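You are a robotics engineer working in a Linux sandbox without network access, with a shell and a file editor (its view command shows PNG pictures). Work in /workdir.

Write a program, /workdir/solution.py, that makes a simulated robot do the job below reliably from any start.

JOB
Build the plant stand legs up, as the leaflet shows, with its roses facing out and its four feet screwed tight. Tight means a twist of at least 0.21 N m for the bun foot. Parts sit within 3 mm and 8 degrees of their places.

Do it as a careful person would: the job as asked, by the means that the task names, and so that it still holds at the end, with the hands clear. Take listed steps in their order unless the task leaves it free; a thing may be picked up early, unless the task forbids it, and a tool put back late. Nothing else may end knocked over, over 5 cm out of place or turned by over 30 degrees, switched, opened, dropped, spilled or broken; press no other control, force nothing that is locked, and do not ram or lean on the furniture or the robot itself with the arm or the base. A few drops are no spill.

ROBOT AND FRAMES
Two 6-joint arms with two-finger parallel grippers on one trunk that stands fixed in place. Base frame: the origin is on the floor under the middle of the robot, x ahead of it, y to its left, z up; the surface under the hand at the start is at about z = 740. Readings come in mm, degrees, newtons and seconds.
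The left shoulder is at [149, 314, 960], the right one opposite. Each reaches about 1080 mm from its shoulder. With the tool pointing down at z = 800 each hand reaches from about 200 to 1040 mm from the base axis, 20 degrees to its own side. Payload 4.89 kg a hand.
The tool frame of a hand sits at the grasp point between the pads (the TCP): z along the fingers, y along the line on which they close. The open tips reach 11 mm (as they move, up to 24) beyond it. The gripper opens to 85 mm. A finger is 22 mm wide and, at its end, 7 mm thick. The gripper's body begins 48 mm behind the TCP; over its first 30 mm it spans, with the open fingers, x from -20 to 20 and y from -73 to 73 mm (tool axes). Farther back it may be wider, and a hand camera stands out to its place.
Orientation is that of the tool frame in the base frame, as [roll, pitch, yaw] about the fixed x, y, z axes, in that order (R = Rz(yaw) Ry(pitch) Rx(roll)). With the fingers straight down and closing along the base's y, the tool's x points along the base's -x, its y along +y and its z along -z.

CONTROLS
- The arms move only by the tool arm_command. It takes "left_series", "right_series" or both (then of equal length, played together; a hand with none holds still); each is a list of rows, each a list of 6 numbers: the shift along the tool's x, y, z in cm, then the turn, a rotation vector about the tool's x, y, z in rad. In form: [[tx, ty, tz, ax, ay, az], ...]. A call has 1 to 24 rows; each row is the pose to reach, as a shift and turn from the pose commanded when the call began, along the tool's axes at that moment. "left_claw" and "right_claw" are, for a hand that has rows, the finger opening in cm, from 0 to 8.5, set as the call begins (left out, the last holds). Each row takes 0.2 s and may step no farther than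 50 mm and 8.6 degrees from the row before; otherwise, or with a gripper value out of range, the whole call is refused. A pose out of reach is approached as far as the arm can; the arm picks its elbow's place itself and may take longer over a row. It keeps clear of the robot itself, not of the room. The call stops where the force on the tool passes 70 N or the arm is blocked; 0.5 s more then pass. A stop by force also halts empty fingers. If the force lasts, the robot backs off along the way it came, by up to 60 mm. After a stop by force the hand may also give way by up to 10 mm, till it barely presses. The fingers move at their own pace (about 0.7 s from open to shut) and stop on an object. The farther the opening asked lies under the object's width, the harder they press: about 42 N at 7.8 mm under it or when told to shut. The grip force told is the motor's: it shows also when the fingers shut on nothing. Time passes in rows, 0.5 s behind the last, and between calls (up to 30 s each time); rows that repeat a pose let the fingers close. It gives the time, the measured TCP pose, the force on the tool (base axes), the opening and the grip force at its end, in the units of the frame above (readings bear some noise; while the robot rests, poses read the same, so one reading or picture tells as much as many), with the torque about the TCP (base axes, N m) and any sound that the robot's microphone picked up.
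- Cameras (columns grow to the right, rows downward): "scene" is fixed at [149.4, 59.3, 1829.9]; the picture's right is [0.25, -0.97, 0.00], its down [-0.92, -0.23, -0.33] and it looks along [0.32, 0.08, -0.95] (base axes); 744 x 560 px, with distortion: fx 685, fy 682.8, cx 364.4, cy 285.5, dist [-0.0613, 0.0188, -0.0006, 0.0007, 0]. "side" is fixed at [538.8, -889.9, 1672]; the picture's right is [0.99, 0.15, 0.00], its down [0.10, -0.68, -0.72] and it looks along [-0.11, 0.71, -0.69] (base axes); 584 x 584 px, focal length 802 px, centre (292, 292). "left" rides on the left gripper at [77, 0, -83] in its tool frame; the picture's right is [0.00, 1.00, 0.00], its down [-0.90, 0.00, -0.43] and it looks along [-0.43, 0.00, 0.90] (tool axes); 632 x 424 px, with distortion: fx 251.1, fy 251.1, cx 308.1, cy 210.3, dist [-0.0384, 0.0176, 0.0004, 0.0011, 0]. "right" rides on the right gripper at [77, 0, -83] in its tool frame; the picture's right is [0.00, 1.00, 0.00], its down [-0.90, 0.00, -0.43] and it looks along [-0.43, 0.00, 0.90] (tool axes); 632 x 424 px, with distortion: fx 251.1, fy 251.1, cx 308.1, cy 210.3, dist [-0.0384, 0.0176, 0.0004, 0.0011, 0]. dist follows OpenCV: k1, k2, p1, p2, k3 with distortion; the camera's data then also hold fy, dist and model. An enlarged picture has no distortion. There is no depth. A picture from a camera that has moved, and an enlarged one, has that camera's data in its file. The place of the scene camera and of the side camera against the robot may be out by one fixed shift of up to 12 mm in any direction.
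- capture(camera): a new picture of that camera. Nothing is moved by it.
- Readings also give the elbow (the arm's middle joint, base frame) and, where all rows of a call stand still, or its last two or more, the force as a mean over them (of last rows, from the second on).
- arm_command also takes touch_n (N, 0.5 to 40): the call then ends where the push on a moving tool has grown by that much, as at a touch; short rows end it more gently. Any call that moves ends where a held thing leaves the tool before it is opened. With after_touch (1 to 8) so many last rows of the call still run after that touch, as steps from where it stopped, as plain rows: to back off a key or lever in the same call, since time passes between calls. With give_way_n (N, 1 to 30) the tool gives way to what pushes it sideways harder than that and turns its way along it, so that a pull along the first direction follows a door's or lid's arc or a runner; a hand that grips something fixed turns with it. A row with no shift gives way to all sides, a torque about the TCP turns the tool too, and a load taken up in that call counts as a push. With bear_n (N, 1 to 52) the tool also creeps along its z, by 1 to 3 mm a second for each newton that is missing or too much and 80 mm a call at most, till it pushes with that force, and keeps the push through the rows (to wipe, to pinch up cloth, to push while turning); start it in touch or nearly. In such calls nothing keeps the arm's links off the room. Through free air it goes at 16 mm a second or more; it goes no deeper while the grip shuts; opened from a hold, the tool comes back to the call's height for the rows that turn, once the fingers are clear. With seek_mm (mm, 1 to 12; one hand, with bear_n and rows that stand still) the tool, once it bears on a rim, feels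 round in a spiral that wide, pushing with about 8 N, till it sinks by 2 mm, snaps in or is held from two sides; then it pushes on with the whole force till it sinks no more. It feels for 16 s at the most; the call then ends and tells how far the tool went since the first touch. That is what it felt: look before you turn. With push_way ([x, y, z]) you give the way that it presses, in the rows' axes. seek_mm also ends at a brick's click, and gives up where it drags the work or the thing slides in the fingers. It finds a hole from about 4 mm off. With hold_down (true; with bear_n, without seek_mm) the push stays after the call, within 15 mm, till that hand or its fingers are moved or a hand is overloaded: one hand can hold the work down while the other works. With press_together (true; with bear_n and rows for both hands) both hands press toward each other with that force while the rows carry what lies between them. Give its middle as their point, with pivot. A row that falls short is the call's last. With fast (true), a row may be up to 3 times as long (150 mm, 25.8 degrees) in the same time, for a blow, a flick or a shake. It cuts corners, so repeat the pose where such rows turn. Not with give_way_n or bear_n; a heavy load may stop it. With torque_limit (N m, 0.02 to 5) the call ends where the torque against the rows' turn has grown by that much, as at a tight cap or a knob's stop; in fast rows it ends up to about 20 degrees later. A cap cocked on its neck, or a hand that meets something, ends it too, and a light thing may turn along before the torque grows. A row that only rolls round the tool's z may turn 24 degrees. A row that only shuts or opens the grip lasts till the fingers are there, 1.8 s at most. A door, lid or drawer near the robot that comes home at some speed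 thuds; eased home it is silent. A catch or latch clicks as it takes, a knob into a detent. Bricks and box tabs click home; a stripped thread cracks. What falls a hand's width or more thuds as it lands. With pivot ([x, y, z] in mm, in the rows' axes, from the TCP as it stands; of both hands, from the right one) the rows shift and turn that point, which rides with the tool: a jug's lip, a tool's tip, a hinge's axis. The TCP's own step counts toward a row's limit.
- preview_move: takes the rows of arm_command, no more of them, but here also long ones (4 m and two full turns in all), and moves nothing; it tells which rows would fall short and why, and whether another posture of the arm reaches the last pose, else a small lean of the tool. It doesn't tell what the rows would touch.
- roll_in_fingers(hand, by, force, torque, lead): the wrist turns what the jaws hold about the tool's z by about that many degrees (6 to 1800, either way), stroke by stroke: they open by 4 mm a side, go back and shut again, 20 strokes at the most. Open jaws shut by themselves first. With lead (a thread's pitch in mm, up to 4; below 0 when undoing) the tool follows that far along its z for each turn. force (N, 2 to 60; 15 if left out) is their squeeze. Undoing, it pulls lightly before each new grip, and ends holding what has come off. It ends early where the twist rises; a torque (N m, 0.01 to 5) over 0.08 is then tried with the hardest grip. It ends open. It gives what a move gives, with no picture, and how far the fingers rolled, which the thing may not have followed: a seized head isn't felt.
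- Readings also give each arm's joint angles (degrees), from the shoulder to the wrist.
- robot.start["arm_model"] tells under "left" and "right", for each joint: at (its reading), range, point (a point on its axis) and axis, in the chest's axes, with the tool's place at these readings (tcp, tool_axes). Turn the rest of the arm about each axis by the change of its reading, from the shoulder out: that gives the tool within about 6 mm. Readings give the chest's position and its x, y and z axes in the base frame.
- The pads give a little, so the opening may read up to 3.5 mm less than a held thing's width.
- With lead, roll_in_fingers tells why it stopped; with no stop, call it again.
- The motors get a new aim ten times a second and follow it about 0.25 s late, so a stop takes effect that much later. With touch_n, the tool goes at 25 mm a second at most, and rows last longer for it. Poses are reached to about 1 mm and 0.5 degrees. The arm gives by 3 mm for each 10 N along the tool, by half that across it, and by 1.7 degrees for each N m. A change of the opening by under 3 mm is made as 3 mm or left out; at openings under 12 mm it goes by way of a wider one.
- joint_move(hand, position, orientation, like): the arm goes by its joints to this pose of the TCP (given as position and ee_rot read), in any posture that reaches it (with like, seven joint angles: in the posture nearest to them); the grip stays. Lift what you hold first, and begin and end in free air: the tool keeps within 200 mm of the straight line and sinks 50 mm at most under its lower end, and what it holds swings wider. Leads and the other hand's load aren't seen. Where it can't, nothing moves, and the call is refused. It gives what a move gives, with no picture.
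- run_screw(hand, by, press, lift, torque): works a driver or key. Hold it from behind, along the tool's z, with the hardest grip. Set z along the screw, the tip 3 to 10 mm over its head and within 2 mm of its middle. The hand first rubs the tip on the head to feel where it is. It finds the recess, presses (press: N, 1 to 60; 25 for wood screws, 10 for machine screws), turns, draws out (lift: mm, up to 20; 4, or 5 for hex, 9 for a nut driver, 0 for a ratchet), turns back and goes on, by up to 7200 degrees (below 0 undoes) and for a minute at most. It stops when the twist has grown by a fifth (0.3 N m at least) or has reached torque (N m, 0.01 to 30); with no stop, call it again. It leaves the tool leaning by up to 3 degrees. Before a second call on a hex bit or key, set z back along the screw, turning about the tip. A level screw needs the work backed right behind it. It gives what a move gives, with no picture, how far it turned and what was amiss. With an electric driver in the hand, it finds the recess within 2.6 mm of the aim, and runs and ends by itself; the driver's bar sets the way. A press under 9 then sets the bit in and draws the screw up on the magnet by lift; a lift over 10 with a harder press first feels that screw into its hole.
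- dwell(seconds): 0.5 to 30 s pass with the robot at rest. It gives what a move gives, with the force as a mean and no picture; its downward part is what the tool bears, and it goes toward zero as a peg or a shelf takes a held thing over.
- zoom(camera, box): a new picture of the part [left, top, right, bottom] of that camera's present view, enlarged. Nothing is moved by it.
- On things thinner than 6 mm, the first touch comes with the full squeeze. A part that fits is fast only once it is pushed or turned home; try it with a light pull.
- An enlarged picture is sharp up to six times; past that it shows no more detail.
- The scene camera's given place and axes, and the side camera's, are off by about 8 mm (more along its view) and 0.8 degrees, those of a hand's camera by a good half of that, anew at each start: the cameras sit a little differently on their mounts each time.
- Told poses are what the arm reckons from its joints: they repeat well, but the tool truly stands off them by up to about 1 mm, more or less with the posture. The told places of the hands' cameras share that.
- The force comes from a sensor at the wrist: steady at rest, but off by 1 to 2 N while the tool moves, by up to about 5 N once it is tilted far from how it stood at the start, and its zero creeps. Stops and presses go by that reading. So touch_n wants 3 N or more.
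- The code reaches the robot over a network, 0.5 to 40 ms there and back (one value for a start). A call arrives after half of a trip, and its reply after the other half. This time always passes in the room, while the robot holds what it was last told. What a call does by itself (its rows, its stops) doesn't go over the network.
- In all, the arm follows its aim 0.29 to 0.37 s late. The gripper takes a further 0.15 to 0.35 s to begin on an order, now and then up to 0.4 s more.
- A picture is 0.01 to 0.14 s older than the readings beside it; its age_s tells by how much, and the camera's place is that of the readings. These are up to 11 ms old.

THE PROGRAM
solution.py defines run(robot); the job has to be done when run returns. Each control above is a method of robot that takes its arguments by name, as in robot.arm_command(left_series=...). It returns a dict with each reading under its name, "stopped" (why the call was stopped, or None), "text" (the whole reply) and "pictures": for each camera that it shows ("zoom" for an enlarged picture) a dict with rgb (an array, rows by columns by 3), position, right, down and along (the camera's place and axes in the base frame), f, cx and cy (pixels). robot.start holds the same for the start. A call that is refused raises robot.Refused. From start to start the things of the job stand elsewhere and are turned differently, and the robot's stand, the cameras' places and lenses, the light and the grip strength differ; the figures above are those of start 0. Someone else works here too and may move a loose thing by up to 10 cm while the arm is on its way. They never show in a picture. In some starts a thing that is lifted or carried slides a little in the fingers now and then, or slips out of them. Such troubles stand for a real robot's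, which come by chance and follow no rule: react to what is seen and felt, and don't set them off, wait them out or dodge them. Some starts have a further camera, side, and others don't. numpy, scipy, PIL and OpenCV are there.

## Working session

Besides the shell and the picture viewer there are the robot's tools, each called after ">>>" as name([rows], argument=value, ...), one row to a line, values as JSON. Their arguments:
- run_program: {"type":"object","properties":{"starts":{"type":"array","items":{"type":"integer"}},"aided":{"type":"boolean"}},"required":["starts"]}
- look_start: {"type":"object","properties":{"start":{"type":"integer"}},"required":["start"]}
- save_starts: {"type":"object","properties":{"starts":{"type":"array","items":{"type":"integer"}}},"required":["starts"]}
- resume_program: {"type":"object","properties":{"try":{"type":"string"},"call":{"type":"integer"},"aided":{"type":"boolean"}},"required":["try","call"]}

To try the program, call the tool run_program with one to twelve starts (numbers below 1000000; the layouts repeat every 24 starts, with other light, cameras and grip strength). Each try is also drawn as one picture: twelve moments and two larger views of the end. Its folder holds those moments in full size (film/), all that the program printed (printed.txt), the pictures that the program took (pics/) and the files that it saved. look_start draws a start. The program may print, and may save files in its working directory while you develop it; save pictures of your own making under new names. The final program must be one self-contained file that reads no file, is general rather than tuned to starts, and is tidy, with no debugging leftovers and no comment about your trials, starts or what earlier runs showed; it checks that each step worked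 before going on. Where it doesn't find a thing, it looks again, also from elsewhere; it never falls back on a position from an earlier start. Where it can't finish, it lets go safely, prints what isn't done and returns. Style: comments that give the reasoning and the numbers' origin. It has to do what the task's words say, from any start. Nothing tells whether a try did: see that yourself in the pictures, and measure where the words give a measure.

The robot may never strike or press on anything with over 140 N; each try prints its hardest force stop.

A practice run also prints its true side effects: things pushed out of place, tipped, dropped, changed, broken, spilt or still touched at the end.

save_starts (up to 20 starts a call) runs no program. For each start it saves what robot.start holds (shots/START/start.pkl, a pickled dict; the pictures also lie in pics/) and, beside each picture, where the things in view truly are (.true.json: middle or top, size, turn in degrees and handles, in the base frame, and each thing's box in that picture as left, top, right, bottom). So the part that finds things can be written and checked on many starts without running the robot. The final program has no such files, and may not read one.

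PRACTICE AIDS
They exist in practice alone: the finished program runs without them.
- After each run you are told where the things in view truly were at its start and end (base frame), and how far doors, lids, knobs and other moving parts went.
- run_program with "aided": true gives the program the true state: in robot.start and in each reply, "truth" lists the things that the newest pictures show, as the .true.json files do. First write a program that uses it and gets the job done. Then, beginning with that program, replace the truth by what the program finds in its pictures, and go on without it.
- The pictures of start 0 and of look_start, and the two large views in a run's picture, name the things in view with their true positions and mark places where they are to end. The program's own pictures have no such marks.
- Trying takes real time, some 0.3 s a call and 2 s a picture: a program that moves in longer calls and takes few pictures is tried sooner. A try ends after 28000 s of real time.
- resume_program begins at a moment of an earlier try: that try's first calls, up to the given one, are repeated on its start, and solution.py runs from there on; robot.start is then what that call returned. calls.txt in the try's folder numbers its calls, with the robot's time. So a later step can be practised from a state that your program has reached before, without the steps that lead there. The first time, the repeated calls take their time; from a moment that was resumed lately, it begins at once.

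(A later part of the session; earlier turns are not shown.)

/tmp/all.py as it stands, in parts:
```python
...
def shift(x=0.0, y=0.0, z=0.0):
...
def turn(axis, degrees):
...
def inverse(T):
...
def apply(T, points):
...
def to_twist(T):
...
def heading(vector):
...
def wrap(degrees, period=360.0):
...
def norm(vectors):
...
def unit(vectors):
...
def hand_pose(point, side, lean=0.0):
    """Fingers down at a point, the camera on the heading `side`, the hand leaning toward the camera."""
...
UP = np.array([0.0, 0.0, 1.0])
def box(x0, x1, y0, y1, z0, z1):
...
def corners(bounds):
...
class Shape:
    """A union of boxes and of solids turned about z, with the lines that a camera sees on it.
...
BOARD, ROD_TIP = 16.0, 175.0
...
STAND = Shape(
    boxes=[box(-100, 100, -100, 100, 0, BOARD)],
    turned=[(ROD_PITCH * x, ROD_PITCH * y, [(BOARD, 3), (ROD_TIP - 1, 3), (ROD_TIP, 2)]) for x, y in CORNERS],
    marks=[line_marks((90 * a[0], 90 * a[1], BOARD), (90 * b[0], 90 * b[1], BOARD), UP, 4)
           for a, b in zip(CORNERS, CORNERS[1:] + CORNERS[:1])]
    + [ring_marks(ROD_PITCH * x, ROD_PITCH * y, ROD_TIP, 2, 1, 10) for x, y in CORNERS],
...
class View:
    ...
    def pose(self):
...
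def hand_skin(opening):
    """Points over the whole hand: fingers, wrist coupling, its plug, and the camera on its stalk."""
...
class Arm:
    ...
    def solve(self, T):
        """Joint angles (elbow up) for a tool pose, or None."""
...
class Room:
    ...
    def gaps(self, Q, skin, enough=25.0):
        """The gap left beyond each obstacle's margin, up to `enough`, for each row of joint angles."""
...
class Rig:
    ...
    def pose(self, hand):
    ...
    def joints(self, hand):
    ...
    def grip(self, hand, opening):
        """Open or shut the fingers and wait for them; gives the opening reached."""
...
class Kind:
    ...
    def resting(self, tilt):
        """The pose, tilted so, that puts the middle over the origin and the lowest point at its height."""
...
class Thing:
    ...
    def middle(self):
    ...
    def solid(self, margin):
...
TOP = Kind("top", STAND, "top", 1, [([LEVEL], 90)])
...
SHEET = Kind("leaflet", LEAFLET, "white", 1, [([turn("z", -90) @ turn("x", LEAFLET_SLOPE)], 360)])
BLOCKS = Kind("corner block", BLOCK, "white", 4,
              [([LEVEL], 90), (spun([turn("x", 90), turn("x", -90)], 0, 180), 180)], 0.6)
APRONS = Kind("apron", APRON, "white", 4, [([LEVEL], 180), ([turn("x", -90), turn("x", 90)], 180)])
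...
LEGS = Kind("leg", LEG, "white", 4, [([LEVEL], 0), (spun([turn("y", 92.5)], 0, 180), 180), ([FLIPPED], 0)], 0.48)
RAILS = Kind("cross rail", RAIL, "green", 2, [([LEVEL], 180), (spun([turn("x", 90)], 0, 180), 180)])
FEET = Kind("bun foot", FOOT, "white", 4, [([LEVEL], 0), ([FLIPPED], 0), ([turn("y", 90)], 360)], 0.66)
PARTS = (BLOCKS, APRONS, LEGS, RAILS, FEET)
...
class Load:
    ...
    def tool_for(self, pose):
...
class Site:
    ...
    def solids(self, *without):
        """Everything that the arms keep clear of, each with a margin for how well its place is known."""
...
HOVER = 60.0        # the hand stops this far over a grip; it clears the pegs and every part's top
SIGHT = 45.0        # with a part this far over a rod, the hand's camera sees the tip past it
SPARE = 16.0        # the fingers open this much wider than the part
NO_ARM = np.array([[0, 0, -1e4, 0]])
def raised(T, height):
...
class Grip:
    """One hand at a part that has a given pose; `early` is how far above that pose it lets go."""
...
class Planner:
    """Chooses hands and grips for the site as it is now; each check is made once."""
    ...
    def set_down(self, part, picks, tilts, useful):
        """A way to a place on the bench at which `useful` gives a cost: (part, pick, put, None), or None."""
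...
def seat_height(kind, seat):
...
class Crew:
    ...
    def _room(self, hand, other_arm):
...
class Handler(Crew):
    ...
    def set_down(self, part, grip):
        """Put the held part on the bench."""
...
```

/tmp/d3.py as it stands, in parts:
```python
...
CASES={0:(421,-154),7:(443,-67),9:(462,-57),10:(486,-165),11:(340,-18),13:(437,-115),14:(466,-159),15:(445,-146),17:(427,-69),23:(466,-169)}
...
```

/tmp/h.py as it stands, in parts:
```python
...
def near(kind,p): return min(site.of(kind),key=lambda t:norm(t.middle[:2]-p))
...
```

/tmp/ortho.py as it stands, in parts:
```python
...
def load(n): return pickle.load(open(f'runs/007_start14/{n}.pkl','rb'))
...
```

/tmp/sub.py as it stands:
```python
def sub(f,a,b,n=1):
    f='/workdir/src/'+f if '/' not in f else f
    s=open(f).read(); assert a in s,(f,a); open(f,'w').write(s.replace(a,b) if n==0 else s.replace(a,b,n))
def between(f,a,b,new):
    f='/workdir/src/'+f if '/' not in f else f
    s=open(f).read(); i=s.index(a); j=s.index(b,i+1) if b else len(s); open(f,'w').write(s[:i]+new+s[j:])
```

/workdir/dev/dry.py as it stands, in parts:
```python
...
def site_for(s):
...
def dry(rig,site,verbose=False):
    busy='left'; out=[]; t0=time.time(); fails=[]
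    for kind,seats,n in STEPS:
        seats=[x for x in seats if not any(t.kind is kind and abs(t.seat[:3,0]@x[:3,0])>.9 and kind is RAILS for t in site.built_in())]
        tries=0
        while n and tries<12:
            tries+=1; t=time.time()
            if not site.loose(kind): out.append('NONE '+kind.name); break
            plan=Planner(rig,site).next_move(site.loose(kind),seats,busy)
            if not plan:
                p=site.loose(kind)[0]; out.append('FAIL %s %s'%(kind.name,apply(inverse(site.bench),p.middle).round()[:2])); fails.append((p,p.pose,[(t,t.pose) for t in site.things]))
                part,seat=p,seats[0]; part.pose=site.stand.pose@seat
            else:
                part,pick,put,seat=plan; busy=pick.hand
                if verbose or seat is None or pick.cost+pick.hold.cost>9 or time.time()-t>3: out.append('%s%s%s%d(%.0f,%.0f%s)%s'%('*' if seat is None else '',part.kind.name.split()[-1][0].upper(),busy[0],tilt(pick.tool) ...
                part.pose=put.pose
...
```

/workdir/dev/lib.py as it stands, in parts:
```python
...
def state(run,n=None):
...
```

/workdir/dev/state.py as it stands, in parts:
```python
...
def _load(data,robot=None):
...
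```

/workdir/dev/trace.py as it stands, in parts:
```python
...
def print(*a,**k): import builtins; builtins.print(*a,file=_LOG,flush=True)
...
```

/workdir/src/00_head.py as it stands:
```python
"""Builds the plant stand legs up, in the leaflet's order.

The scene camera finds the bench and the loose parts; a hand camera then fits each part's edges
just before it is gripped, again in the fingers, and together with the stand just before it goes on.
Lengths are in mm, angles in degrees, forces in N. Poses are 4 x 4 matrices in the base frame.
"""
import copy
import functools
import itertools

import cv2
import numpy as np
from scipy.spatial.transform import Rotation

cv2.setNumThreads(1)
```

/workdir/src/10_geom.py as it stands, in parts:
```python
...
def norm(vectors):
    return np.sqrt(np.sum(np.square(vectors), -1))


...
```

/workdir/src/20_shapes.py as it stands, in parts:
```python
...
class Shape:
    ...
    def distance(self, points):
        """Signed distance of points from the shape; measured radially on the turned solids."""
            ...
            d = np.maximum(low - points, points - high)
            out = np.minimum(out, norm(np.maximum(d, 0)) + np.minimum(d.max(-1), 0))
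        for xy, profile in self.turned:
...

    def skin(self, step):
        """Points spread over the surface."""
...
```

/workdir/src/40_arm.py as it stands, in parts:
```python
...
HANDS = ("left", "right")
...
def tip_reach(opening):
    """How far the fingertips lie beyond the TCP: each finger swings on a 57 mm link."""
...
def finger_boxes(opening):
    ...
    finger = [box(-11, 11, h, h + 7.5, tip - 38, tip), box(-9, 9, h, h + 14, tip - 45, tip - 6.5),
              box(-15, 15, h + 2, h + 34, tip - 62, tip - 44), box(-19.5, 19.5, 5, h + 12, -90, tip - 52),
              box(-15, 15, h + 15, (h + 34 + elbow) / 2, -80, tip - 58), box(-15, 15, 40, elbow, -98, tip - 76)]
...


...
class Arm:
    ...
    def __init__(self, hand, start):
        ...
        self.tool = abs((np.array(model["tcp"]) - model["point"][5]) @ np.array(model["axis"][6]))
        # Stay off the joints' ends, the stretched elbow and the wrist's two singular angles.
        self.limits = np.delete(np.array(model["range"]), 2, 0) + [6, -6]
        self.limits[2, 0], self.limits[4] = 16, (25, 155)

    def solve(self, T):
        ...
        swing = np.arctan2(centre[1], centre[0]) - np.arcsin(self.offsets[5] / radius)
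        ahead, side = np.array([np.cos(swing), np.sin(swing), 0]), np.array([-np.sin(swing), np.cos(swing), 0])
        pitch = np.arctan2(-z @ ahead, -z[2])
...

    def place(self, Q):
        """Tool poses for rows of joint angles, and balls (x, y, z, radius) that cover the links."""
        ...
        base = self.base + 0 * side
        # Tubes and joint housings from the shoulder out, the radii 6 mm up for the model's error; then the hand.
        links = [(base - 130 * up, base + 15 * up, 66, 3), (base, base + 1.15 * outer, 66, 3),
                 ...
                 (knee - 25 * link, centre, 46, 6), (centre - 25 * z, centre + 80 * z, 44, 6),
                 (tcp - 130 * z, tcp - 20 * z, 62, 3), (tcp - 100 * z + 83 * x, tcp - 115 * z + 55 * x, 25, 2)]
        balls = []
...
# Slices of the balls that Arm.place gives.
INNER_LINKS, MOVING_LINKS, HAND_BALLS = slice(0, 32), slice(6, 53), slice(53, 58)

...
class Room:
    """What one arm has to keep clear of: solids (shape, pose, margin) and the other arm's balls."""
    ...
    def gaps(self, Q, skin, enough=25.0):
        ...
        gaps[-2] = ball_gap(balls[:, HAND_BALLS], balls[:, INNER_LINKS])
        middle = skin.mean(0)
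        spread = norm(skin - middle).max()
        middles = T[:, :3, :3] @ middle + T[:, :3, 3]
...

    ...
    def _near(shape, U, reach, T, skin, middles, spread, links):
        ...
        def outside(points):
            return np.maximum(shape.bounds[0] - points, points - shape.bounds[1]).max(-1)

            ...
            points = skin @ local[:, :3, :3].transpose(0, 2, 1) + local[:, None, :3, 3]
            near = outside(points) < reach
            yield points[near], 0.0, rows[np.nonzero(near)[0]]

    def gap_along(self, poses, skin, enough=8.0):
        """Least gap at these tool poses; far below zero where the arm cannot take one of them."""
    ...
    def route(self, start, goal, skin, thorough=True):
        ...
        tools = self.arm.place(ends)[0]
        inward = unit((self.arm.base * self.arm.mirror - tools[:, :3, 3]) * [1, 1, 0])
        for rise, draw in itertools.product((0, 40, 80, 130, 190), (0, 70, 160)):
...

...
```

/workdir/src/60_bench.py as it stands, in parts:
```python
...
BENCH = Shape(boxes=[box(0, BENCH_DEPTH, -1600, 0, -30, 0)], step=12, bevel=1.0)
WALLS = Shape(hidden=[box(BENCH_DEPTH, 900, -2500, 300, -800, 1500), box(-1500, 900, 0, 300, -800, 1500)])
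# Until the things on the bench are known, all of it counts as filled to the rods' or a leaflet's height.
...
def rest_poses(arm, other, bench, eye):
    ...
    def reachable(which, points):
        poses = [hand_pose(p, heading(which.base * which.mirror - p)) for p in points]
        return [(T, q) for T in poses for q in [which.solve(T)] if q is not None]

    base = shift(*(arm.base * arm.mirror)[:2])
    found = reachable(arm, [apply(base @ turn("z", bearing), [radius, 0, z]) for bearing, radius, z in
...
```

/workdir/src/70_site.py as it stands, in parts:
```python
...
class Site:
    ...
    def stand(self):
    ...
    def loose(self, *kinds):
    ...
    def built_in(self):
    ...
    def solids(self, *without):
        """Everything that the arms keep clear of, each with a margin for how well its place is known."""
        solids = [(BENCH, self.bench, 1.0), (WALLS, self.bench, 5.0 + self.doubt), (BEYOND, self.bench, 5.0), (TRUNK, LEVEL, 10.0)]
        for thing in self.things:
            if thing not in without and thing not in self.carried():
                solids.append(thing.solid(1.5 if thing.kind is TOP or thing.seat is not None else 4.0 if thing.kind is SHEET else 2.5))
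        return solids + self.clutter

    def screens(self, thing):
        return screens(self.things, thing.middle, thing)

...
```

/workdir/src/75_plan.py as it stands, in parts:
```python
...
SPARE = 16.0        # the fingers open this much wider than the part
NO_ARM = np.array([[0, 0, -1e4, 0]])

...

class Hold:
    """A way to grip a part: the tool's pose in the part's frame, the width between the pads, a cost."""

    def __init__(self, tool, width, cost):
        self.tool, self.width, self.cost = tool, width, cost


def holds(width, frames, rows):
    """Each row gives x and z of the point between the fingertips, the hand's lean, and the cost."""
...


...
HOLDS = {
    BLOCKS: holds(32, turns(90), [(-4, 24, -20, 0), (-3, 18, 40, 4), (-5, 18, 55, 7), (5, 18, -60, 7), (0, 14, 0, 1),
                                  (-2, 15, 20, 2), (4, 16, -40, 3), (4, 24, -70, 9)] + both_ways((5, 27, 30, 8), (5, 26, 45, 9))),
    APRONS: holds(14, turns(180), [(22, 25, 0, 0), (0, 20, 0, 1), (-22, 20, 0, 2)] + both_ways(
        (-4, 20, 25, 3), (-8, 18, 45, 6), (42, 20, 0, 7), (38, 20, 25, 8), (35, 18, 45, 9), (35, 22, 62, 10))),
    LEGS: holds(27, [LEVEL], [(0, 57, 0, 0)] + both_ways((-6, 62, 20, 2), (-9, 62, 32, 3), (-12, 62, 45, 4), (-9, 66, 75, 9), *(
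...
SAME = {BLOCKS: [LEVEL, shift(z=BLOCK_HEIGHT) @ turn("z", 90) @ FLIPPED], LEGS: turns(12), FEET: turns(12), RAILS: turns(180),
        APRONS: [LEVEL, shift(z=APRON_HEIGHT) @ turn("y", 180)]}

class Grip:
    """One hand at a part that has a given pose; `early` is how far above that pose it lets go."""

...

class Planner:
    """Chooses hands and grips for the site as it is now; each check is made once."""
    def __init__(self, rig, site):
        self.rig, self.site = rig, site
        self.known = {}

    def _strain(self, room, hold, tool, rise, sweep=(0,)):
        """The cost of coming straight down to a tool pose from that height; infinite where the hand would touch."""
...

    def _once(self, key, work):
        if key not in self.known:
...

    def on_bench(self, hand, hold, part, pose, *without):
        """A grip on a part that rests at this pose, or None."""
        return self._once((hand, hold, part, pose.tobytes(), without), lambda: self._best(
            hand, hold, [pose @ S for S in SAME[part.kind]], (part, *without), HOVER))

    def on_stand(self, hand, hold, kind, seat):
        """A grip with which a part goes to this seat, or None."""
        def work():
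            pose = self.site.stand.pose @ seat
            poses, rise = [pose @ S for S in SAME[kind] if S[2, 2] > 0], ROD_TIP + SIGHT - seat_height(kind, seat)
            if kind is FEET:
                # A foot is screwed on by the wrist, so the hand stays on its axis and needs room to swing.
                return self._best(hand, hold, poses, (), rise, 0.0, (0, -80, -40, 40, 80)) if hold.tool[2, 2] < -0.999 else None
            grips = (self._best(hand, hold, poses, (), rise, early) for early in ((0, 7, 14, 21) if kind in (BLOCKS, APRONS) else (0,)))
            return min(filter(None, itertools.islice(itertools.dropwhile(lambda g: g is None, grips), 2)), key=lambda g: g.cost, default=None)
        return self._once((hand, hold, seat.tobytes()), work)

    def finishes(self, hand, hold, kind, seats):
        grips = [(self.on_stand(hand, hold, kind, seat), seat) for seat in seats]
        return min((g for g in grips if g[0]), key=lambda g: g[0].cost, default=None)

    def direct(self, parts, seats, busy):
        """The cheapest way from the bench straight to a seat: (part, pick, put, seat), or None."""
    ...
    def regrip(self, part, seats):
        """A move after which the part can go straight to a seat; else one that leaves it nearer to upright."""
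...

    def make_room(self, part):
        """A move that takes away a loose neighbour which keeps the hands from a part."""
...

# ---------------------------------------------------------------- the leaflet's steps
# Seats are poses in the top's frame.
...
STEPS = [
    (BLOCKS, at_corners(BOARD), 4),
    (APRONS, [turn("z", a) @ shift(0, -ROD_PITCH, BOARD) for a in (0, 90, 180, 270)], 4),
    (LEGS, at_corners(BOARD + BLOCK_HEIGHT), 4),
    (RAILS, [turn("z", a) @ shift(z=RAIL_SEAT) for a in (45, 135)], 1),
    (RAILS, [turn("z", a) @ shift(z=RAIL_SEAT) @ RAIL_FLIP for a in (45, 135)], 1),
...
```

```bash
cd /workdir; cat > /tmp/d5.py <<'E'
import sys; sys.path.insert(0,'/workdir/dev')
from lib import *
def nm(shape): return next((n for n,v in globals().items() if v is shape),'?')
def full(run,n):
    f=[f for f in sorted(glob.glob(f'/workdir/runs/{run}/state*.pkl')) if int(f[-8:-4])<=n][-1]
    return _load(open(f,'rb').read())
for run,n in (('021_start3',326),('021_start11',299)):
    b,N,then=full(run,n); _,part,grip,seat=then; hand=grip.hand; load=b.site.loads[hand]
    room=b._room(hand,NO_ARM); names=[nm(x[0]) for x in b.site.solids()]+['self','other']
    tool=load.tool_for(grip.pose); high=ROD_TIP+SIGHT-seat_height(part.kind,seat)
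    Q=np.array([room.arm.solve(raised(tool,h)) for h in np.linspace(0,high,9)])
    g=room.gaps(Q,hand_skin(load.hold.width+SPARE)).min(0)
    print(run,N,grip.cost,Q[[0,-1]].round(),[(names[k],round(g[k],1)) for k in np.argsort(g)[:3]])
b,N,then=full('021_start19',545); hand='left'; load=b.site.loads[hand]; part=load.part
plan=Planner(b.rig,b.site).set_down(part,[Grip(hand,load.hold,part.pose,0.0)],[part.kind.resting(load.origin)],lambda p:0.0)
goal=load.tool_for(raised(plan[2].pose,HOVER)); arm=b.rig.arms[hand]
print(N,then,b.rig.joints(hand),arm.solve(goal),arm.solve(plan[2].tool),to_twist(load.hold.tool@load.seated))
E
python3 /tmp/d5.py; grep -n "c27[0-4]" runs/021_start2/log.txt | head; sed -n '272,274p' runs/021_start2/calls.txt | cut -c1-200; python3 - <<'E'
import sys; sys.path.insert(0,'/workdir/dev')
from lib import *
for n in (260,273):
    b=state('021_start2',n); print(b.rig.joints('right'),b.rig.joints('left'),b.rig.pose('right')[:3,3],b.rig.aim['right'][:3,3]); 
print([l for l in b.rig.reading['text'].split('\n') if not l.startswith(('left_','chest'))])
E
```

```text
92: 487 c272 survey missing {} clutter 4 top[78] lea[60] boa[69] rac[67] blo[] apr[84] leg[80, 85, 81, 75] rai[78, 73] foo[97, 93, 97, 92]
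93: 487 c272 set down at [ 318. -669.  740.]
94: 491 c273 TROUBLE the right arm stopped on its way: fell short
272 417.8 s zoom
273 421.9 s arm_command
274 422.8 s arm_command
[-15.8  16.2  91.2 106.9  89.8 -60.7] [ 30.1   1.5  87.4  88.8  90.  -15.1] [ 664.8 -451.1 1007.9] [ 663.5  -450.24 1008.4 ]
[-62.9  -6.2 142.3 136.4  89.1  58.9] [ 30.1   1.5  87.4  88.8  90.  -15.1] [ 331.8 -647.9  859.2] [ 331.8 -647.9  859.2]
['time: 421.9', 'right_position: [331.8, -647.9, 859.2]', 'right_ee_rot: [179.2, -0.6, 58.3]', 'right_ft_force: [6.0, 8.6, 30.9]', 'right_torque: [0.08, -0.5, 0.16]', 'right_opening: 12.7', 'right_finger_force: 39.0', 'right_joint angles: [-62.9, -6.2, 0.0, 142.3, 136.4, 89.1, 58.9]', 'right_elbow: [45.0, -376.2, 1382.9]', "right joints allow a turn about the tool's z of: [110.0, -230.0]"]Traceback (most recent call last):
  File "/tmp/d5.py", line 8, in <module>
    b,N,then=full(run,n); _,part,grip,seat=then; hand=grip.hand; load=b.site.loads[hand]
             ~~~~^^^^^^^
  File "/tmp/d5.py", line 6, in full
    return _load(open(f,'rb').read())
           ^^^^^
NameError: name '_load' is not defined. Did you mean: 'Load'?
```

```bash
cd /workdir; cat >> dev/lib.py <<'E'
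def full(run,n):
    f=[f for f in sorted(glob.glob(f'/workdir/runs/{run}/state*.pkl')) if int(f[-8:-4])<=n][-1]
    return _load(open(f,'rb').read())
def nm(shape): return next((n for n,v in globals().items() if v is shape),'?')
E
sed -i '3,6d' /tmp/d5.py; python3 /tmp/d5.py; python3 dev/raw.py 021_2:260,288,303 
```

```text
021_start3 323 4.341481432640252 [[-25.  30. 100. 150.  91.   3.]
 [-25.  19.  89. 128.  91.   3.]] [('STAND', np.float64(0.6)), ('BENCH', np.float64(25.0)), ('BEYOND', np.float64(25.0))]
021_start11 296 3.401793268224796 [[ 12.  30.  93. 122.  90.  -1.]
 [ 12.  22.  79. 100.  90.  -1.]] [('STAND', np.float64(0.9)), ('BENCH', np.float64(25.0)), ('BEYOND', np.float64(25.0))]
542 ('recover',) [-15.4 -37.1 113.2  75.9  90.4 -30.3] None [ 36.65  64.71  45.14 109.99  89.98   2.29] [  5.11  -0.76 -14.9    0.    -0.28  -0.  ]
```

View /workdir/pics/m.png

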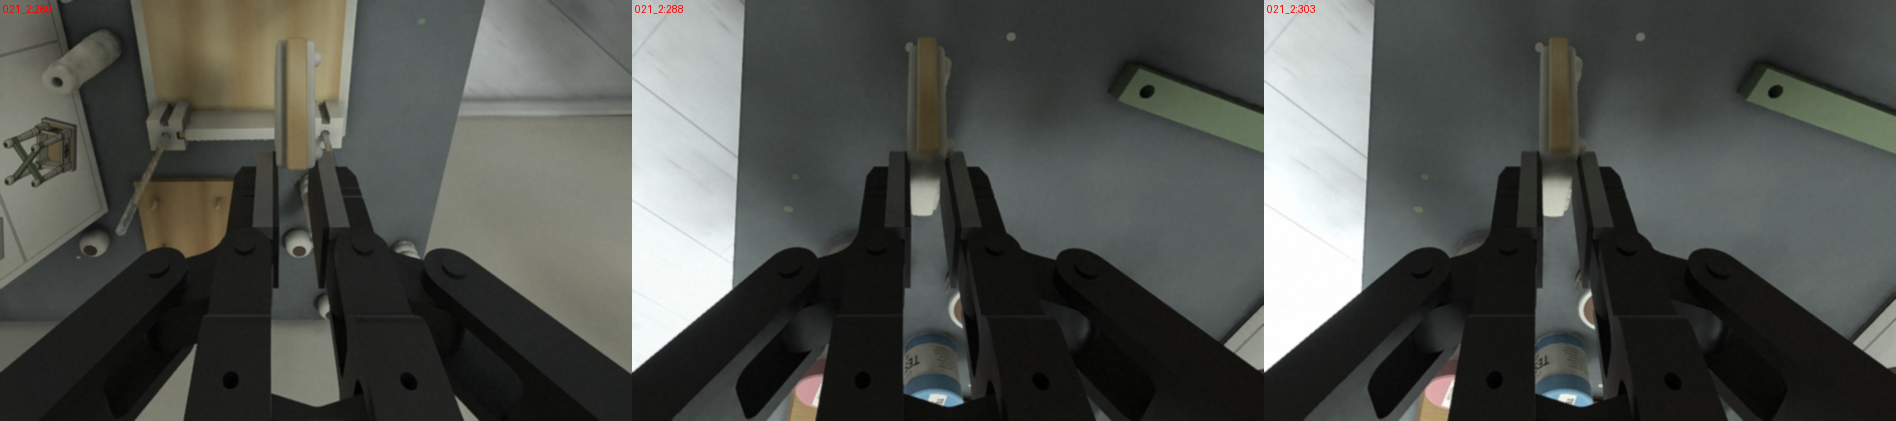

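```bash
cd /workdir; cp -r src /tmp/src_021; cat > /tmp/e1.py <<'E'
exec(open('/tmp/sub.py').read())
sub('40_arm.py','box(-19.5, 19.5, 5, h + 12, -90, tip - 52)','box(-19.5, 19.5, h / 2 + 4, h + 12, -90, tip - 52)')
sub('40_arm.py','self.limits[2, 0], self.limits[4] = 16, (25, 155)','self.limits[2, 0], self.limits[4] = 10, (20, 160)')
between('40_arm.py','        # Tubes and joint housings','                 (tcp - 130',
'''        # Tubes and joint housings from the shoulder out, the radii 3 mm up for the dips between balls; then the hand.
        links = [(base - 130 * up, base + 15 * up, 66, 3), (base, base + 1.15 * outer, 66, 3),
                 (base + outer, elbow + outer, 54, 12), (elbow + 1.15 * outer, elbow + inner, 62, 4),
                 (elbow + inner, end + inner, 42, 15), (end + inner + 25 * side, knee, 43, 7),
                 (knee - 25 * link, centre, 43, 6), (centre - 25 * z, centre + 80 * z, 42, 6),
''')
sub('40_arm.py','slice(0, 32), slice(6, 53), slice(53, 58)','slice(0, 34), slice(6, 56), slice(56, 61)')
sub('70_site.py','(WALLS, self.bench, 5.0 + self.doubt)','(WALLS, self.bench, 1.0 + self.doubt)')
sub('70_site.py','''                solids.append(thing.solid(1.5 if thing.kind is TOP or thing.seat is not None else 4.0 if thing.kind is SHEET else 2.5))''',
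'''                solids.append(thing.solid(1.5 if thing.kind is TOP or thing.seat is not None else 2.5))''')
sub('60_bench.py','WALLS = Shape(','# The left wall stands 3 to 6 mm off the top.\nWALLS = Shape(')
sub('60_bench.py','box(-1500, 900, 0, 300, -800, 1500)','box(-1500, 900, 2, 300, -800, 1500)')
sub('70_site.py','''    def screens(self, thing):''','''    def neighbours(self, part):
        return tuple(sorted((t for t in self.loose(*PARTS) if t is not part), key=lambda t: norm(t.middle - part.middle)))

    def on_stand(self, point):
        return np.abs(apply(inverse(self.stand.pose), point)[:2]).max() < 100

    def screens(self, thing):''')
between('75_plan.py','class Hold:','def holds(','''class Hold:
    """A way to grip a part: the tool's pose in the part's frame, the width between the pads, a cost."""

    def __init__(self, tool, width, cost, spare=SPARE):
        self.tool, self.width, self.cost, self.opening = tool, width, cost, width + spare


''')
between('75_plan.py','class Grip:','class Planner:','''# Where no usual hold fits, the pads may meet a part anywhere between these two points.
SPINES = {BLOCKS: [(0, 0, 12), (0, 0, 29)], APRONS: [(-46, 0, 19.5), (46, 0, 19.5)], LEGS: [(0, 0, 15), (0, 0, 80)],
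          RAILS: [(-100, 0, 6), (100, 0, 6)], FEET: [(0, 0, 12), (0, 0, 15)]}


class Grip:
    """One hand at a part that has a given pose.

    The hand comes in from `away` and leaves the same way; it lets go `early` above that pose.
    """

    def __init__(self, hand, hold, pose, cost, away=HOVER * UP, early=0.0):
        self.hand, self.hold, self.pose, self.cost, self.away, self.early = hand, hold, pose, cost, away, early
        self.tool = pose @ hold.tool

    def way(self):
        """Tool poses from the grip outward."""
        return [shift(*share * self.away) @ self.tool for share in np.linspace(0, 1, int(norm(self.away) / 22) + 2)]


def free_grip(hand, part, numbers):
    """A grip from seven numbers between -1 and 1; the fingers always close level."""
    along, side, lean, deep, across, out_x, out_y = numbers
    a, b = apply(part.pose, SPINES[part.kind])
    # Something long that lies flat has to be taken across; a block may be taken by its corners.
    side = heading(b - a) + 90 - 90 * np.sign(side) if norm((b - a)[:2]) > 40 else 200 * side
    tool = hand_pose((a + b + along * (b - a)) / 2, side, 72 * lean)
    width = 2 * round(np.ptp(apply(part.pose, part.shape.hull) @ tool[:3, 1]) / 2)
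    tool = tool @ shift(6 * across, 0, 9 + 6 * deep - tip_reach(width))
    cost = abs(across) + (1 - deep) + abs(lean) + 0.3 * np.hypot(out_x, out_y) + 0.01 * norm(tool[:2, 3] - part.middle[:2])
    return Grip(hand, Hold(inverse(part.pose) @ tool, width, cost, 10), part.pose, 0.0, np.array([55 * out_x, 55 * out_y, 50]))


''')
between('75_plan.py','    def _strain(','    def _once(','''    def _room(self, hand, without):
        return Room(self.rig.arms[hand], self.site.solids(*without), NO_ARM)

    @staticmethod
    def _gaps(room, grip, enough):
        """The gap to each obstacle on the way to a grip, and the joints' least play; None where it is out of reach."""
        Q = []
        for T in grip.way():
            Q.append(room.arm.solve(raised(T, grip.early)))
            if Q[-1] is None:
                return None, 0.0
        Q = np.array(Q)
        gaps = np.vstack([room.gaps(Q[:1], hand_skin(grip.hold.width), enough), room.gaps(Q, hand_skin(grip.hold.opening), enough)])
        return gaps.min(0), np.minimum(Q - room.arm.limits[:, 0], room.arm.limits[:, 1] - Q).min()

    def _best(self, hand, hold, poses, without, rise, early=0.0):
        """The cheapest of these poses for a hand to grip at, coming straight down from that height, or None."""
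        room = self._room(hand, without)
        shoulder = room.arm.base * room.arm.mirror
        grips = []
        # With the camera toward the shoulder the wrist is in the middle of its range; try those first.
        for pose in sorted(poses, key=lambda T: (T @ hold.tool)[:3, 0] @ unit(T[:3, 3] - shoulder)):
            grip = Grip(hand, hold, pose, 0.0, (rise - early) * UP, early)
            tilt = np.degrees(np.arccos(np.clip(-grip.tool[2, 2], -1, 1)))
            gaps, play = self._gaps(room, grip, 8.0) if tilt < 77 and abs(grip.tool[2, 1]) < 0.3 else (None, 0.0)
            if gaps is not None and gaps.min() > 0.5:
                # The arm needs play for corrections; fingertips close over the bench are no fault.
                strain = 0.5 * np.sum(8 - gaps[1:]) + 0.3 * max(15 - play, 0) + 0.005 * abs(room.arm.solve(raised(grip.tool, early))[5])
                grip.cost = strain + 0.03 * tilt + 0.2 * early
                grips.append(grip)
                if strain < 1.5 * len(grips):
                    break
        return min(grips, key=lambda g: g.cost, default=None)

    def squeeze_in(self, part, *without):
        """Search all ways of pinching a part for the one with most room; gives that room and the grip."""
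        rooms = {hand: Room(self.rig.arms[hand], [part.solid(0.0)] + self.site.solids(part, *without), NO_ARM) for hand in HANDS}

        def rate(hand, numbers):
            grip = free_grip(hand, part, numbers)
            gaps, play = self._gaps(rooms[hand], grip, 12.0)
            if gaps is None:
                return -np.inf, -np.inf, grip, numbers
            # The part itself and the bench only have to be missed.
            gap = min(gaps[2:].min(), 10 * gaps[:2].min() - 3)
            return gap - 0.7 * grip.hold.cost + 0.15 * min(play, 12), gap, grip, numbers

        # Random grips, then ever smaller changes to the best of them.
        rated = [rate(HANDS[k % 2], numbers) for k, numbers in enumerate(self.random.uniform(-1, 1, (4000, 7)))]
        for spread in (0.3, 0.2, 0.15, 0.1, 0.07, 0.05, 0.03, 0.02):
            rated = sorted(rated, key=lambda r: -r[0])[:int(5 + 80 * spread)]
            steps = self.random.normal(0, spread, (240, 7)) * [2, 0.3, 0.6, 2, 2, 2, 2]
            rated += [rate(r[2].hand, np.clip(r[3] + step, -1, 1)) for r, step in zip(itertools.cycle(rated[:]), steps)]
        return max(rated, key=lambda r: r[0])[1:3]

''')
sub('75_plan.py','''        self.known = {}
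''','''        self.known = {}
        self.random = np.random.default_rng(int(rig.reading["time"]))
''')
between('75_plan.py','    def on_bench(','    def finishes(','''    def on_bench(self, hand, hold, part, pose, *without):
        """A grip on a part that rests at this pose, or None."""
        rise = HOVER
        if self.site.on_stand(apply(pose, part.shape.middle)):
            rise = max(HOVER, self.site.stand.pose[2, 3] + ROD_TIP + 20 - seat_height(part.kind, pose))
        return self._once((hand, hold, part, pose.tobytes(), without), lambda: self._best(
            hand, hold, [pose @ S for S in SAME[part.kind]], (part, *without), rise))

    def on_stand(self, hand, hold, kind, seat):
        """A grip with which a part goes to this seat, or None."""
        def work():
            pose = self.site.stand.pose @ seat
            poses, rise = [pose @ S for S in SAME[kind] if S[2, 2] > 0], ROD_TIP + SIGHT - seat_height(kind, seat)
            if kind is FEET and hold.tool[2, 2] > -0.999:
                # A foot is screwed on by the wrist, so the hand has to be on its axis.
                return None
            grips = (self._best(hand, hold, poses, (), rise, early) for early in ((0, 7, 14, 21) if kind in (BLOCKS, APRONS) else (0,)))
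            return min(itertools.islice(filter(None, grips), 2), key=lambda g: g.cost, default=None)
        return self._once((hand, hold, seat.tobytes()), work)

''')
between('75_plan.py','    def make_room(','# ---------------------------------------------------------------- the leaflet','''    def fetch(self, part, keep_from=(), depth=2):
        """A move that brings a part out into the open, or that first takes away a neighbour in the way of that."""
        picks, neighbours = self.picks(part), self.site.neighbours(part)
        if not picks:
            gap, pick = self.squeeze_in(part)
            wider, freer = self.squeeze_in(part, *neighbours) if gap < 6 and depth else (gap, pick)
            for other in neighbours if wider > max(gap + 2, LEAST_GAP) else ():
                in_the_way = self._gaps(Room(self.rig.arms[freer.hand], [other.solid(2.5)], NO_ARM), freer, 12.0)[0][0] < min(wider, 6)
                plan = in_the_way and self.fetch(other, (part, *keep_from), depth - 1)
                if plan:
                    return plan
            picks = [pick] if gap > LEAST_GAP else []

        def openness(pose):
            # In the open the plainest hold works, and the part is well away from where it was in the way.
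            if any(norm(pose[:3, 3] - other.middle) < 180 for other in (part, *keep_from)):
                return np.inf
            return min((grip.cost for hand in HANDS for grip in [self.on_bench(hand, HOLDS[part.kind][0], part, pose)] if grip), default=20.0)

        return picks and self.set_down(part, picks, [part.kind.resting(part.pose)], openness)

    def fetch_early(self):
        """A move for a part that no usual hold would reach any more past the finished stand, or None."""
        later = copy.copy(self.site)
        later.clutter = self.site.clutter + [(kind.shape, later.stand.pose @ seat, 1.5) for kind, seats, _ in STEPS for seat in seats]
        planner = Planner(self.rig, later)
        cut_off = (part for part in later.loose(*PARTS) if not any(
            planner.on_bench(hand, hold, part, part.pose, *later.neighbours(part)) for hold in HOLDS[part.kind] for hand in HANDS))
        return next(filter(None, map(self.fetch, cut_off)), None)

    def next_move(self, parts, seats, busy):
        def plans():
            yield not self.site.built_in() and self.fetch_early()
            yield self.direct(parts, seats, busy)
            yield from (self.regrip(part, seats) for part in parts)
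            yield from map(self.fetch, parts)
        return next(filter(None, plans()), None)


''')
sub('75_plan.py','NO_ARM =','LEAST_GAP = -2.0    # as a last resort the hand may use up this much of the obstacles\' margins\nNO_ARM =')
E
python3 /tmp/e1.py; sed -i 's/if verbose or seat is None or/if verbose or seat is None and (pick.hold not in HOLDS[part.kind] or part.kind is not FEET) or/; s/out.append(.%s%s%s%d(%.0f,%.0f%s)%s.%(.\*. if seat is None else ..,/out.append("%s%s%s%d(%.0f,%.0f%s)%s"%("T"*(pick.hold not in HOLDS[part.kind])+"*"*(seat is None),/' dev/dry.py; OMP_NUM_THREADS=1 python3 dev/dry.py 2>&1 | tail -30
```

```text
Still running in the background as job /tmp/bash_jobs.1000/47a8eeb2009a (pid 5099).
```

```bash
cd /workdir; J=/tmp/bash_jobs.1000/47a8eeb2009a; cat $J/rc 2>/dev/null; cat $J/stdout $J/stderr | tail -30; ps aux | grep -c "dev/dry.py"; ps aux | grep "dev/dry.py" | head -4; grep -n "def squeeze_in\|def fetch" src/75_plan.py
```

```text
0
0  Bl20(1,3e7) 5s Bl30(1,5e14) Fr0(0,2) 4s *Fl-32(1,1) 6s *Fl-32(4,1) 4s T=33
1  Bl-40(1,1) 4s T=19
2  Bl-40(1,1) 5s Br30(2,8e14) *Fr-20(1,1) 3s T=22
3  Br20(1,3e7) 4s T=19
4  Bl20(1,3e7) 5s *Ll-28(4,1) 8s *Fl-32(1,1) 6s *Fl-20(1,1) 4s T=40
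5  Bl20(1,3e7) 5s *Fl32(1,1) 5s *Fl-20(1,1) 3s T=30
6  Bl20(1,3e7) 5s *Bl-20(4,1) 3s *Ll-28(1,1) 10s *Fl-20(1,1) 4s T=39
7  T*Lr-38(0,1) 21s Br20(1,4e7) 4s *Br-20(4,1) T=41
8  Bl20(1,3e7) 6s *Ll-20(1,1) 78s *Ll0(0,0) 106s *Fl-32(1,1) 7s *Fl20(1,1) 5s *Fl-45(2,1) 4s T=220
9  Br20(1,4e7) 29s T*Br-2(0,0) 57s FAIL corner block [462. -57.] *Fr-20(3,1) 4s T=130
10  Br20(1,4e7) 40s *Br0(0,1) 9s T*Br-28(0,1) 53s FAIL bun foot [ 486. -165.] T=152
11  Bl20(1,4e7) 6s *Ar0(0,4) 4s *Fl-20(1,1) 5s *Fl-20(1,1) 4s T=38
12  Bl20(1,3e7) 4s *Bl20(2,1) T=24
13  Br20(1,4e7) 47s Br20(1,4e7) 3s FAIL bun foot [ 437. -115.] T=103
14  Bl20(1,3e7) 5s *Bl20(1,1) 3s Fl0(6,3) 4s *Fl20(1,1) 3s T=31
15  T*Bl-7(0,0) 69s Bl20(1,3e7) 8s *Br20(1,1) 5s *Fl-20(1,1) 6s *Fl-32(1,1) 6s *Fl-45(3,1) 4s T=119
16  Bl20(1,3e7) 7s Ll-45(4,1) *Fl-32(1,1) 4s T=32
17  Bl20(1,3e7) 5s Bl30(2,5e14) T*Bl46(0,2) 41s *Fl20(1,1) 7s *Fl-32(1,1) 5s T=77
18  Bl20(1,3e7) 6s T*Bl45(0,2) 59s *Ll-27(1,1) 15s *Fl-20(1,1) 4s *Fl32(1,1) 3s T=106
19  Bl20(1,3e7) 4s *Bl40(2,1) 6s *Ar0(0,1) 4s *Fl20(2,1) 6s *Fl-20(1,1) 4s *Fl20(1,1) 4s T=41
20  Bl20(1,3e7) 5s T=24
21  Bl20(1,3e7) 6s *Br0(0,0) 8s Ar0(0,3e14) 3s *Fl-32(1,1) 11s *Fl-20(4,1) 8s *Fl20(1,1) 6s T=61
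22  Bl20(1,3e7) 5s *Bl-20(5,1) 3s *Fl20(1,1) 3s T=34
23  T*Fl2(0,0) 95s Bl20(1,3e7) 5s *Ll-27(1,1) 16s T=136
1
agent     5244  0.0  0.0   4320  2688 ?        S    08:06   0:00 grep dev/dry.py
133:    def squeeze_in(self, part, *without):
244:    def fetch(self, part, keep_from=(), depth=2):
265:    def fetch_early(self):
```

```bash
cd /workdir; cat > /tmp/p1.py <<'E'
import sys; sys.path.insert(0,'/tmp')
from d3 import *
import cProfile,pstats
rig,site=site_for(13); p=min(site.things,key=lambda t:norm(apply(inverse(site.bench),t.middle)[:2]-CASES[13]))
P=Planner(rig,site); print(len(hand_skin(42)))
pr=cProfile.Profile(); pr.enable(); gap,g=P.squeeze_in(p,*site.neighbours(p)); pr.disable()
pstats.Stats(pr).sort_stats('tottime').print_stats(7)
sol=site.solids(p,*site.neighbours(p)); room=Room(rig.arms[g.hand],sol,NO_ARM); gaps,play=P._gaps(room,g,12)
print(gap,tilt(g.tool),g.away,room.arm.solve(g.tool).round(),[(nm(sol[k][0]),gaps[k].round(1)) for k in np.argsort(gaps[:-2])[:3]],wrap(heading(-g.tool[:3,2])-heading(site.bench[:3,0])))
E
OMP_NUM_THREADS=1 python3 /tmp/p1.py 2>&1 | cut -c1-160 | grep -v "^$"
```

```text
2610
         5908807 function calls in 23.221 seconds
   Ordered by: internal time
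   List reduced from 183 to 7 due to restriction <7>
   ncalls  tottime  percall  cumtime  percall filename:lineno(function)
   341931    9.477    0.000    9.477    0.000 {method 'reduce' of 'numpy.ufunc' objects}
    73858    2.389    0.000   11.387    0.000 all:703(_near)
   107914    2.079    0.000    7.725    0.000 all:706(outside)
    28645    1.842    0.000    5.941    0.000 all:136(distance)
     3478    0.846    0.000    2.033    0.001 all:639(place)
   108222    0.562    0.000    0.598    0.000 all:41(apply)
    12343    0.515    0.000    1.104    0.000 all:617(solve)
-1.2466185508098278 40 [-54.26  -0.81  50.  ] [   0.   83.   24.  138.  116. -145.] [('STAND', np.int64(0)), ('BENCH', np.int64(3)), ('BEYOND', np.int64(12))] -
```

```bash
cd /workdir; cat > /tmp/e2.py <<'E'
exec(open('/tmp/sub.py').read())
sub('10_geom.py','''    return np.sqrt(np.sum(np.square(vectors), -1))
''','''    return np.sqrt(np.einsum("...i,...i", vectors, vectors))


def largest(vectors):
    """The largest of three coordinates; several times as quick as max."""
    return np.maximum(np.maximum(vectors[..., 0], vectors[..., 1]), vectors[..., 2])
''')
sub('20_shapes.py','np.minimum(d.max(-1), 0))','np.minimum(largest(d), 0))')
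sub('40_arm.py','return np.maximum(shape.bounds[0] - points, points - shape.bounds[1]).max(-1)','return largest(np.abs(points - shape.middle) - (shape.bounds[1] - shape.middle))')
sub('40_arm.py','''            near = outside(points) < reach
            yield points[near], 0.0, rows[np.nonzero(near)[0]]''','''            near = outside(points) < reach
            if near.any():
                yield points[near], 0.0, rows[np.nonzero(near)[0]]''')
sub('40_arm.py','''        middle = skin.mean(0)
        spread = norm(skin - middle).max()''','''        middle = np.array([15.0, 0.0, -70.0])
        spread = norm(skin - middle).max()''')
sub('40_arm.py','''        ahead, side = np.array([np.cos(swing), np.sin(swing), 0]), np.array([-np.sin(swing), np.cos(swing), 0])''','''        ahead, side = np.array([[np.cos(swing), np.sin(swing), 0], [-np.sin(swing), np.cos(swing), 0]])''')
sub('75_plan.py','''        gaps = np.vstack([room.gaps(Q[:1], hand_skin(grip.hold.width), enough), room.gaps(Q, hand_skin(grip.hold.opening), enough)])
        return gaps.min(0), np.minimum''','''        gaps = room.gaps(Q[:1], hand_skin(grip.hold.width), enough)[0]
        if gaps.min() > -8:
            gaps = np.minimum(gaps, room.gaps(Q, hand_skin(grip.hold.opening), enough).min(0))
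        return gaps, np.minimum''')
E
python3 /tmp/e2.py; cat >> /tmp/p1.py <<'E'
from scipy.optimize import differential_evolution
def f(v):
    g=free_grip('right',p,v); gaps,play=P._gaps(room,g,20)
    return 100 if gaps is None else -min(gaps[1:].min(),10*gaps[0])
for seed in range(2):
    o=differential_evolution(f,[(-1,1)]*7,popsize=40,maxiter=50,seed=seed,polish=False,tol=0); g=free_grip('right',p,o.x)
    Q=np.array([room.arm.solve(T) for T in g.way()]); print(o.fun,o.x,Q[[0,-1]].round())
    b=room.arm.place(Q)[1]; d=STAND.distance(apply(inverse(site.stand.pose),b[...,:3]))-b[...,3]; print(d.min(1),d.argmin(1),apply(inverse(site.stand.pose),b[0,d[0].argmin(),:3]))
E
OMP_NUM_THREADS=1 python3 /tmp/p1.py 2>&1 | cut -c1-160 | grep -v "^$"
```

```text
2610
         4638898 function calls in 10.497 seconds
   Ordered by: internal time
   List reduced from 185 to 7 due to restriction <7>
   ncalls  tottime  percall  cumtime  percall filename:lineno(function)
    54987    1.520    0.000    4.100    0.000 all:708(_near)
    85566    1.342    0.000    1.712    0.000 all:711(outside)
    19108    1.151    0.000    1.915    0.000 all:141(distance)
     2760    0.639    0.000    1.534    0.001 all:644(place)
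   115008    0.504    0.000    0.504    0.000 all:78(largest)
    11835    0.489    0.000    1.032    0.000 all:622(solve)
    69305    0.406    0.000    0.406    0.000 {built-in method numpy._core._multiarray_umath.c_einsum}
-1.5831978715807722 -40 [ 2.8  -5.31 50.  ] [  0.  83.  23. 139. 115.  34.] [('BENCH', np.int64(0)), ('STAND', np.int64(2)), ('BEYOND', np.int64(12))] -175.7770
-13.0 [ 0.94 -0.22 -0.46 -0.98 -0.5  -0.59 -0.01] [[  -0.   87.   10.  122.  112. -141.]
 [  -0.   72.   34.  131.  112. -141.]]
[14.79 14.74 21.13 32.34] [37 37 37 37] [129.34 -73.53 191.6 ]
-13.0 [ 0.92  0.68  0.46 -0.99  0.36 -0.49  0.48] [[ -0.  87.  10. 123. 112.  39.]
 [  1.  74.  29. 128. 113.  41.]]
[14.52 21.45 33.27 48.08] [37 37 37 37] [129.15 -73.6  191.26]
```

```bash
cd /workdir; cat > /tmp/e3.py <<'E'
exec(open('/tmp/sub.py').read())
sub('00_head.py','from scipy.spatial','from scipy.optimize import differential_evolution\nfrom scipy.spatial')
between('75_plan.py','def free_grip(','class Planner:','''def free_grip(hand, part, numbers):
    """A grip from five numbers between -1 and 1; the fingers always close level."""
    along, side, lean, deep, across = numbers
    a, b = apply(part.pose, SPINES[part.kind])
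    # Something long that lies flat has to be taken across; a block may be taken by its corners.
    side = heading(b - a) + 180 * (side < 0) if norm((b - a)[:2]) > 40 else 200 * side
    tool = hand_pose((a + b + along * (b - a)) / 2, side, 72 * lean)
    width = 2 * round(np.ptp(apply(part.pose, part.shape.hull) @ tool[:3, 1]) / 2)
    # The fingertips reach 4 to 14 mm past that point, and it stays 5 mm inside the pads' edges.
    tool = tool @ shift(6 * across, 0, 9 + 5 * deep - tip_reach(width))
    cost = abs(across) + 1.5 * (1 - deep) + abs(lean) + 0.02 * norm((b - a)[:2]) * abs(along)
    return Grip(hand, Hold(inverse(part.pose) @ tool, width, cost, 10), part.pose, 0.0, 0 * UP)


''')
sub('75_plan.py','np.linspace(0, 1, int(norm(self.away) / 22) + 2)]','np.linspace(0, 1, int(np.ceil(norm(self.away) / 22)) + 1)]')
between('75_plan.py','    @staticmethod\n    def _gaps','    def _best(','''    @staticmethod
    def _gaps(room, grip, enough):
        """The gap to each obstacle on the way to a grip, and the joints' least play; None where it is out of reach."""
        Q = []
        for T in grip.way():
            Q.append(room.arm.solve(raised(T, grip.early)))
            if Q[-1] is None:
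                return None, 0.0
        Q = np.array(Q)
        gaps = room.gaps(Q[:1], hand_skin(grip.hold.opening), enough)[0]
        if gaps.min() > -5:
            gaps = np.minimum(gaps, room.gaps(Q[:1], hand_skin(grip.hold.width), enough)[0])
            gaps = np.minimum(gaps, room.gaps(Q[1:], hand_skin(grip.hold.opening), enough).min(0)) if len(Q) > 1 else gaps
        return gaps, np.minimum(Q - room.arm.limits[:, 0], room.arm.limits[:, 1] - Q).min()

''')
between('75_plan.py','    def squeeze_in(','    def _once(','''    def squeeze_in(self, part, *without):
        """Search all ways of pinching a part for the one with most room; gives that room and the grip."""
        def room_at(grip):
            gaps, play = self._gaps(room, grip, 12.0)
            if gaps is None:
                # Lead the search toward poses with the wrist nearer to the shoulder.
                return -100 - 0.1 * norm(apply(grip.tool, [0, 0, -room.arm.tool]) - shoulder), 0.0
            # The part itself and the bench only have to be missed.
            return min(gaps[2:].min(), 12 + 12 * min(gaps[:2].min() - 1, 0)), play

        def fault(numbers):
            grip = free_grip(hand, part, numbers)
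            gap, play = room_at(grip)
            return grip.hold.cost - gap - 0.2 * min(play, 12)

        best = (-np.inf, None)
        for hand in sorted(HANDS, key=lambda h: norm(self.rig.arms[h].shoulder - part.middle)):
            room = Room(self.rig.arms[hand], [part.solid(0.0)] + self.site.solids(part, *without), NO_ARM)
            shoulder = room.arm.shoulder
            if best[0] > 6 or norm(shoulder - part.middle) > room.arm.reach:
                break
            numbers = differential_evolution(fault, [(-1, 1)] * 5, strategy="randtobest1bin", popsize=30, maxiter=40, tol=0,
                                             recombination=0.9, polish=False, seed=int(self.rig.reading["time"])).x
            grip = free_grip(hand, part, numbers)
            # The way in is the freest of straight down and eight slanting ones, judged by its outer end too.
            ways = [Grip(hand, grip.hold, part.pose, 0.0, apply(turn("z", a), [r, 0, 55]))
                    for r, a in [(0, 0)] + [(45, a) for a in range(0, 360, 45)]]
            grip = max(ways, key=lambda g: room_at(g)[0] + 0.3 * room.gap_along(g.way()[-1:], hand_skin(g.hold.opening), 20.0))
            best = max(best, (room_at(grip)[0], grip), key=lambda b: b[0])
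        return best

''')
sub('75_plan.py','''        self.random = np.random.default_rng(int(rig.reading["time"]))
''','')
sub('75_plan.py','''        shoulder = room.arm.base * room.arm.mirror
        grips = []''','''        grips = []''')
sub('75_plan.py','unit(T[:3, 3] - shoulder)):','unit(T[:3, 3] - room.arm.shoulder)):')
sub('40_arm.py','''        # Stay off the joints' ends''','''        self.shoulder = self.base * self.mirror
        # No fingertip gets farther from the shoulder than this.
        self.reach = np.hypot(self.upper + self.fore + np.hypot(self.wrist, self.tool), self.offsets[5]) + 30
        # Stay off the joints' ends''')
sub('40_arm.py','self.arm.base * self.arm.mirror - tools','self.arm.shoulder - tools')
sub('60_bench.py','which.base * which.mirror - p','which.shoulder - p')
sub('60_bench.py','shift(*(arm.base * arm.mirror)[:2])','shift(*arm.shoulder[:2])')
E
python3 /tmp/e3.py; cat > /tmp/p2.py <<'E'
import sys; sys.path.insert(0,'/tmp')
from d3 import *
def go(s):
    rig,site=site_for(s); p=min(site.things,key=lambda t:norm(apply(inverse(site.bench),t.middle)[:2]-CASES[s])); r=f'{s} {p.kind.name}'
    for seed in range(3):
        rig.reading['time']=seed; P=Planner(rig,site); t=time.time(); gap,g=P.squeeze_in(p,*site.neighbours(p))
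        r+=' | %.1f c%.1f t%d e%d %s %.0fs'%(gap,g.hold.cost,tilt(g.tool),(lambda q:-1 if q is None else q[2])(rig.arms[g.hand].solve(g.tool)),g.away.round().astype(int)[:2],time.time()-t)
    return r
if __name__=='__main__':
    import multiprocessing as mp
    with mp.Pool(2) as P:
        for l in P.imap(go,CASES): print(l,flush=True)
E
OMP_NUM_THREADS=1 timeout 550 python3 /tmp/p2.py
```

```text
0 bun foot | 1.7 c0.6 t-4 e115 [0 0] 24s | 1.7 c0.6 t-3 e114 [0 0] 20s | 1.7 c0.6 t2 e113 [  0 -45] 19s
7 leg | 12.0 c0.6 t-37 e11 [-45   0] 11s | 12.0 c3.0 t38 e15 [0 0] 3s | 12.0 c0.7 t-37 e11 [-45   0] 7s
9 corner block | -24.3 c1.3 t47 e10 [-45   0] 5s | -23.4 c2.4 t-45 e10 [-45   0] 5s | -24.5 c1.2 t-47 e10 [-45   0] 6s
10 bun foot | -25.1 c0.9 t-47 e10 [0 0] 6s | -25.2 c0.9 t-48 e10 [0 0] 6s | -25.3 c1.2 t45 e10 [0 0] 4s
11 bun foot | 1.9 c2.7 t55 e60 [  0 -45] 19s | 2.2 c3.0 t47 e69 [  0 -45] 19s | 1.7 c2.4 t-35 e69 [  0 -45] 19s
13 bun foot | 1.6 c2.8 t39 e22 [0 0] 4s | 1.7 c2.6 t38 e20 [0 0] 7s | 1.6 c2.6 t39 e22 [0 0] 10s
14 bun foot | 1.7 c0.5 t2 e22 [0 0] 17s | 1.8 c0.5 t3 e23 [0 0] 17s | 1.8 c0.5 t3 e22 [0 0] 16s
15 corner block | 0.6 c0.7 t8 e41 [0 0] 17s | 1.6 c1.2 t-9 e41 [0 0] 14s | 0.5 c0.6 t8 e41 [0 0] 18s
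17 corner block | 12.0 c1.0 t46 e58 [0 0] 20s | 11.6 c2.7 t-29 e53 [0 0] 20s | 12.0 c0.9 t46 e55 [0 0] 20s
23 bun foot | 1.6 c0.7 t7 e50 [0 0] 18s | 1.6 c0.7 t7 e50 [0 0] 18s | 1.6 c0.7 t7 e50 [0 0] 14s
```

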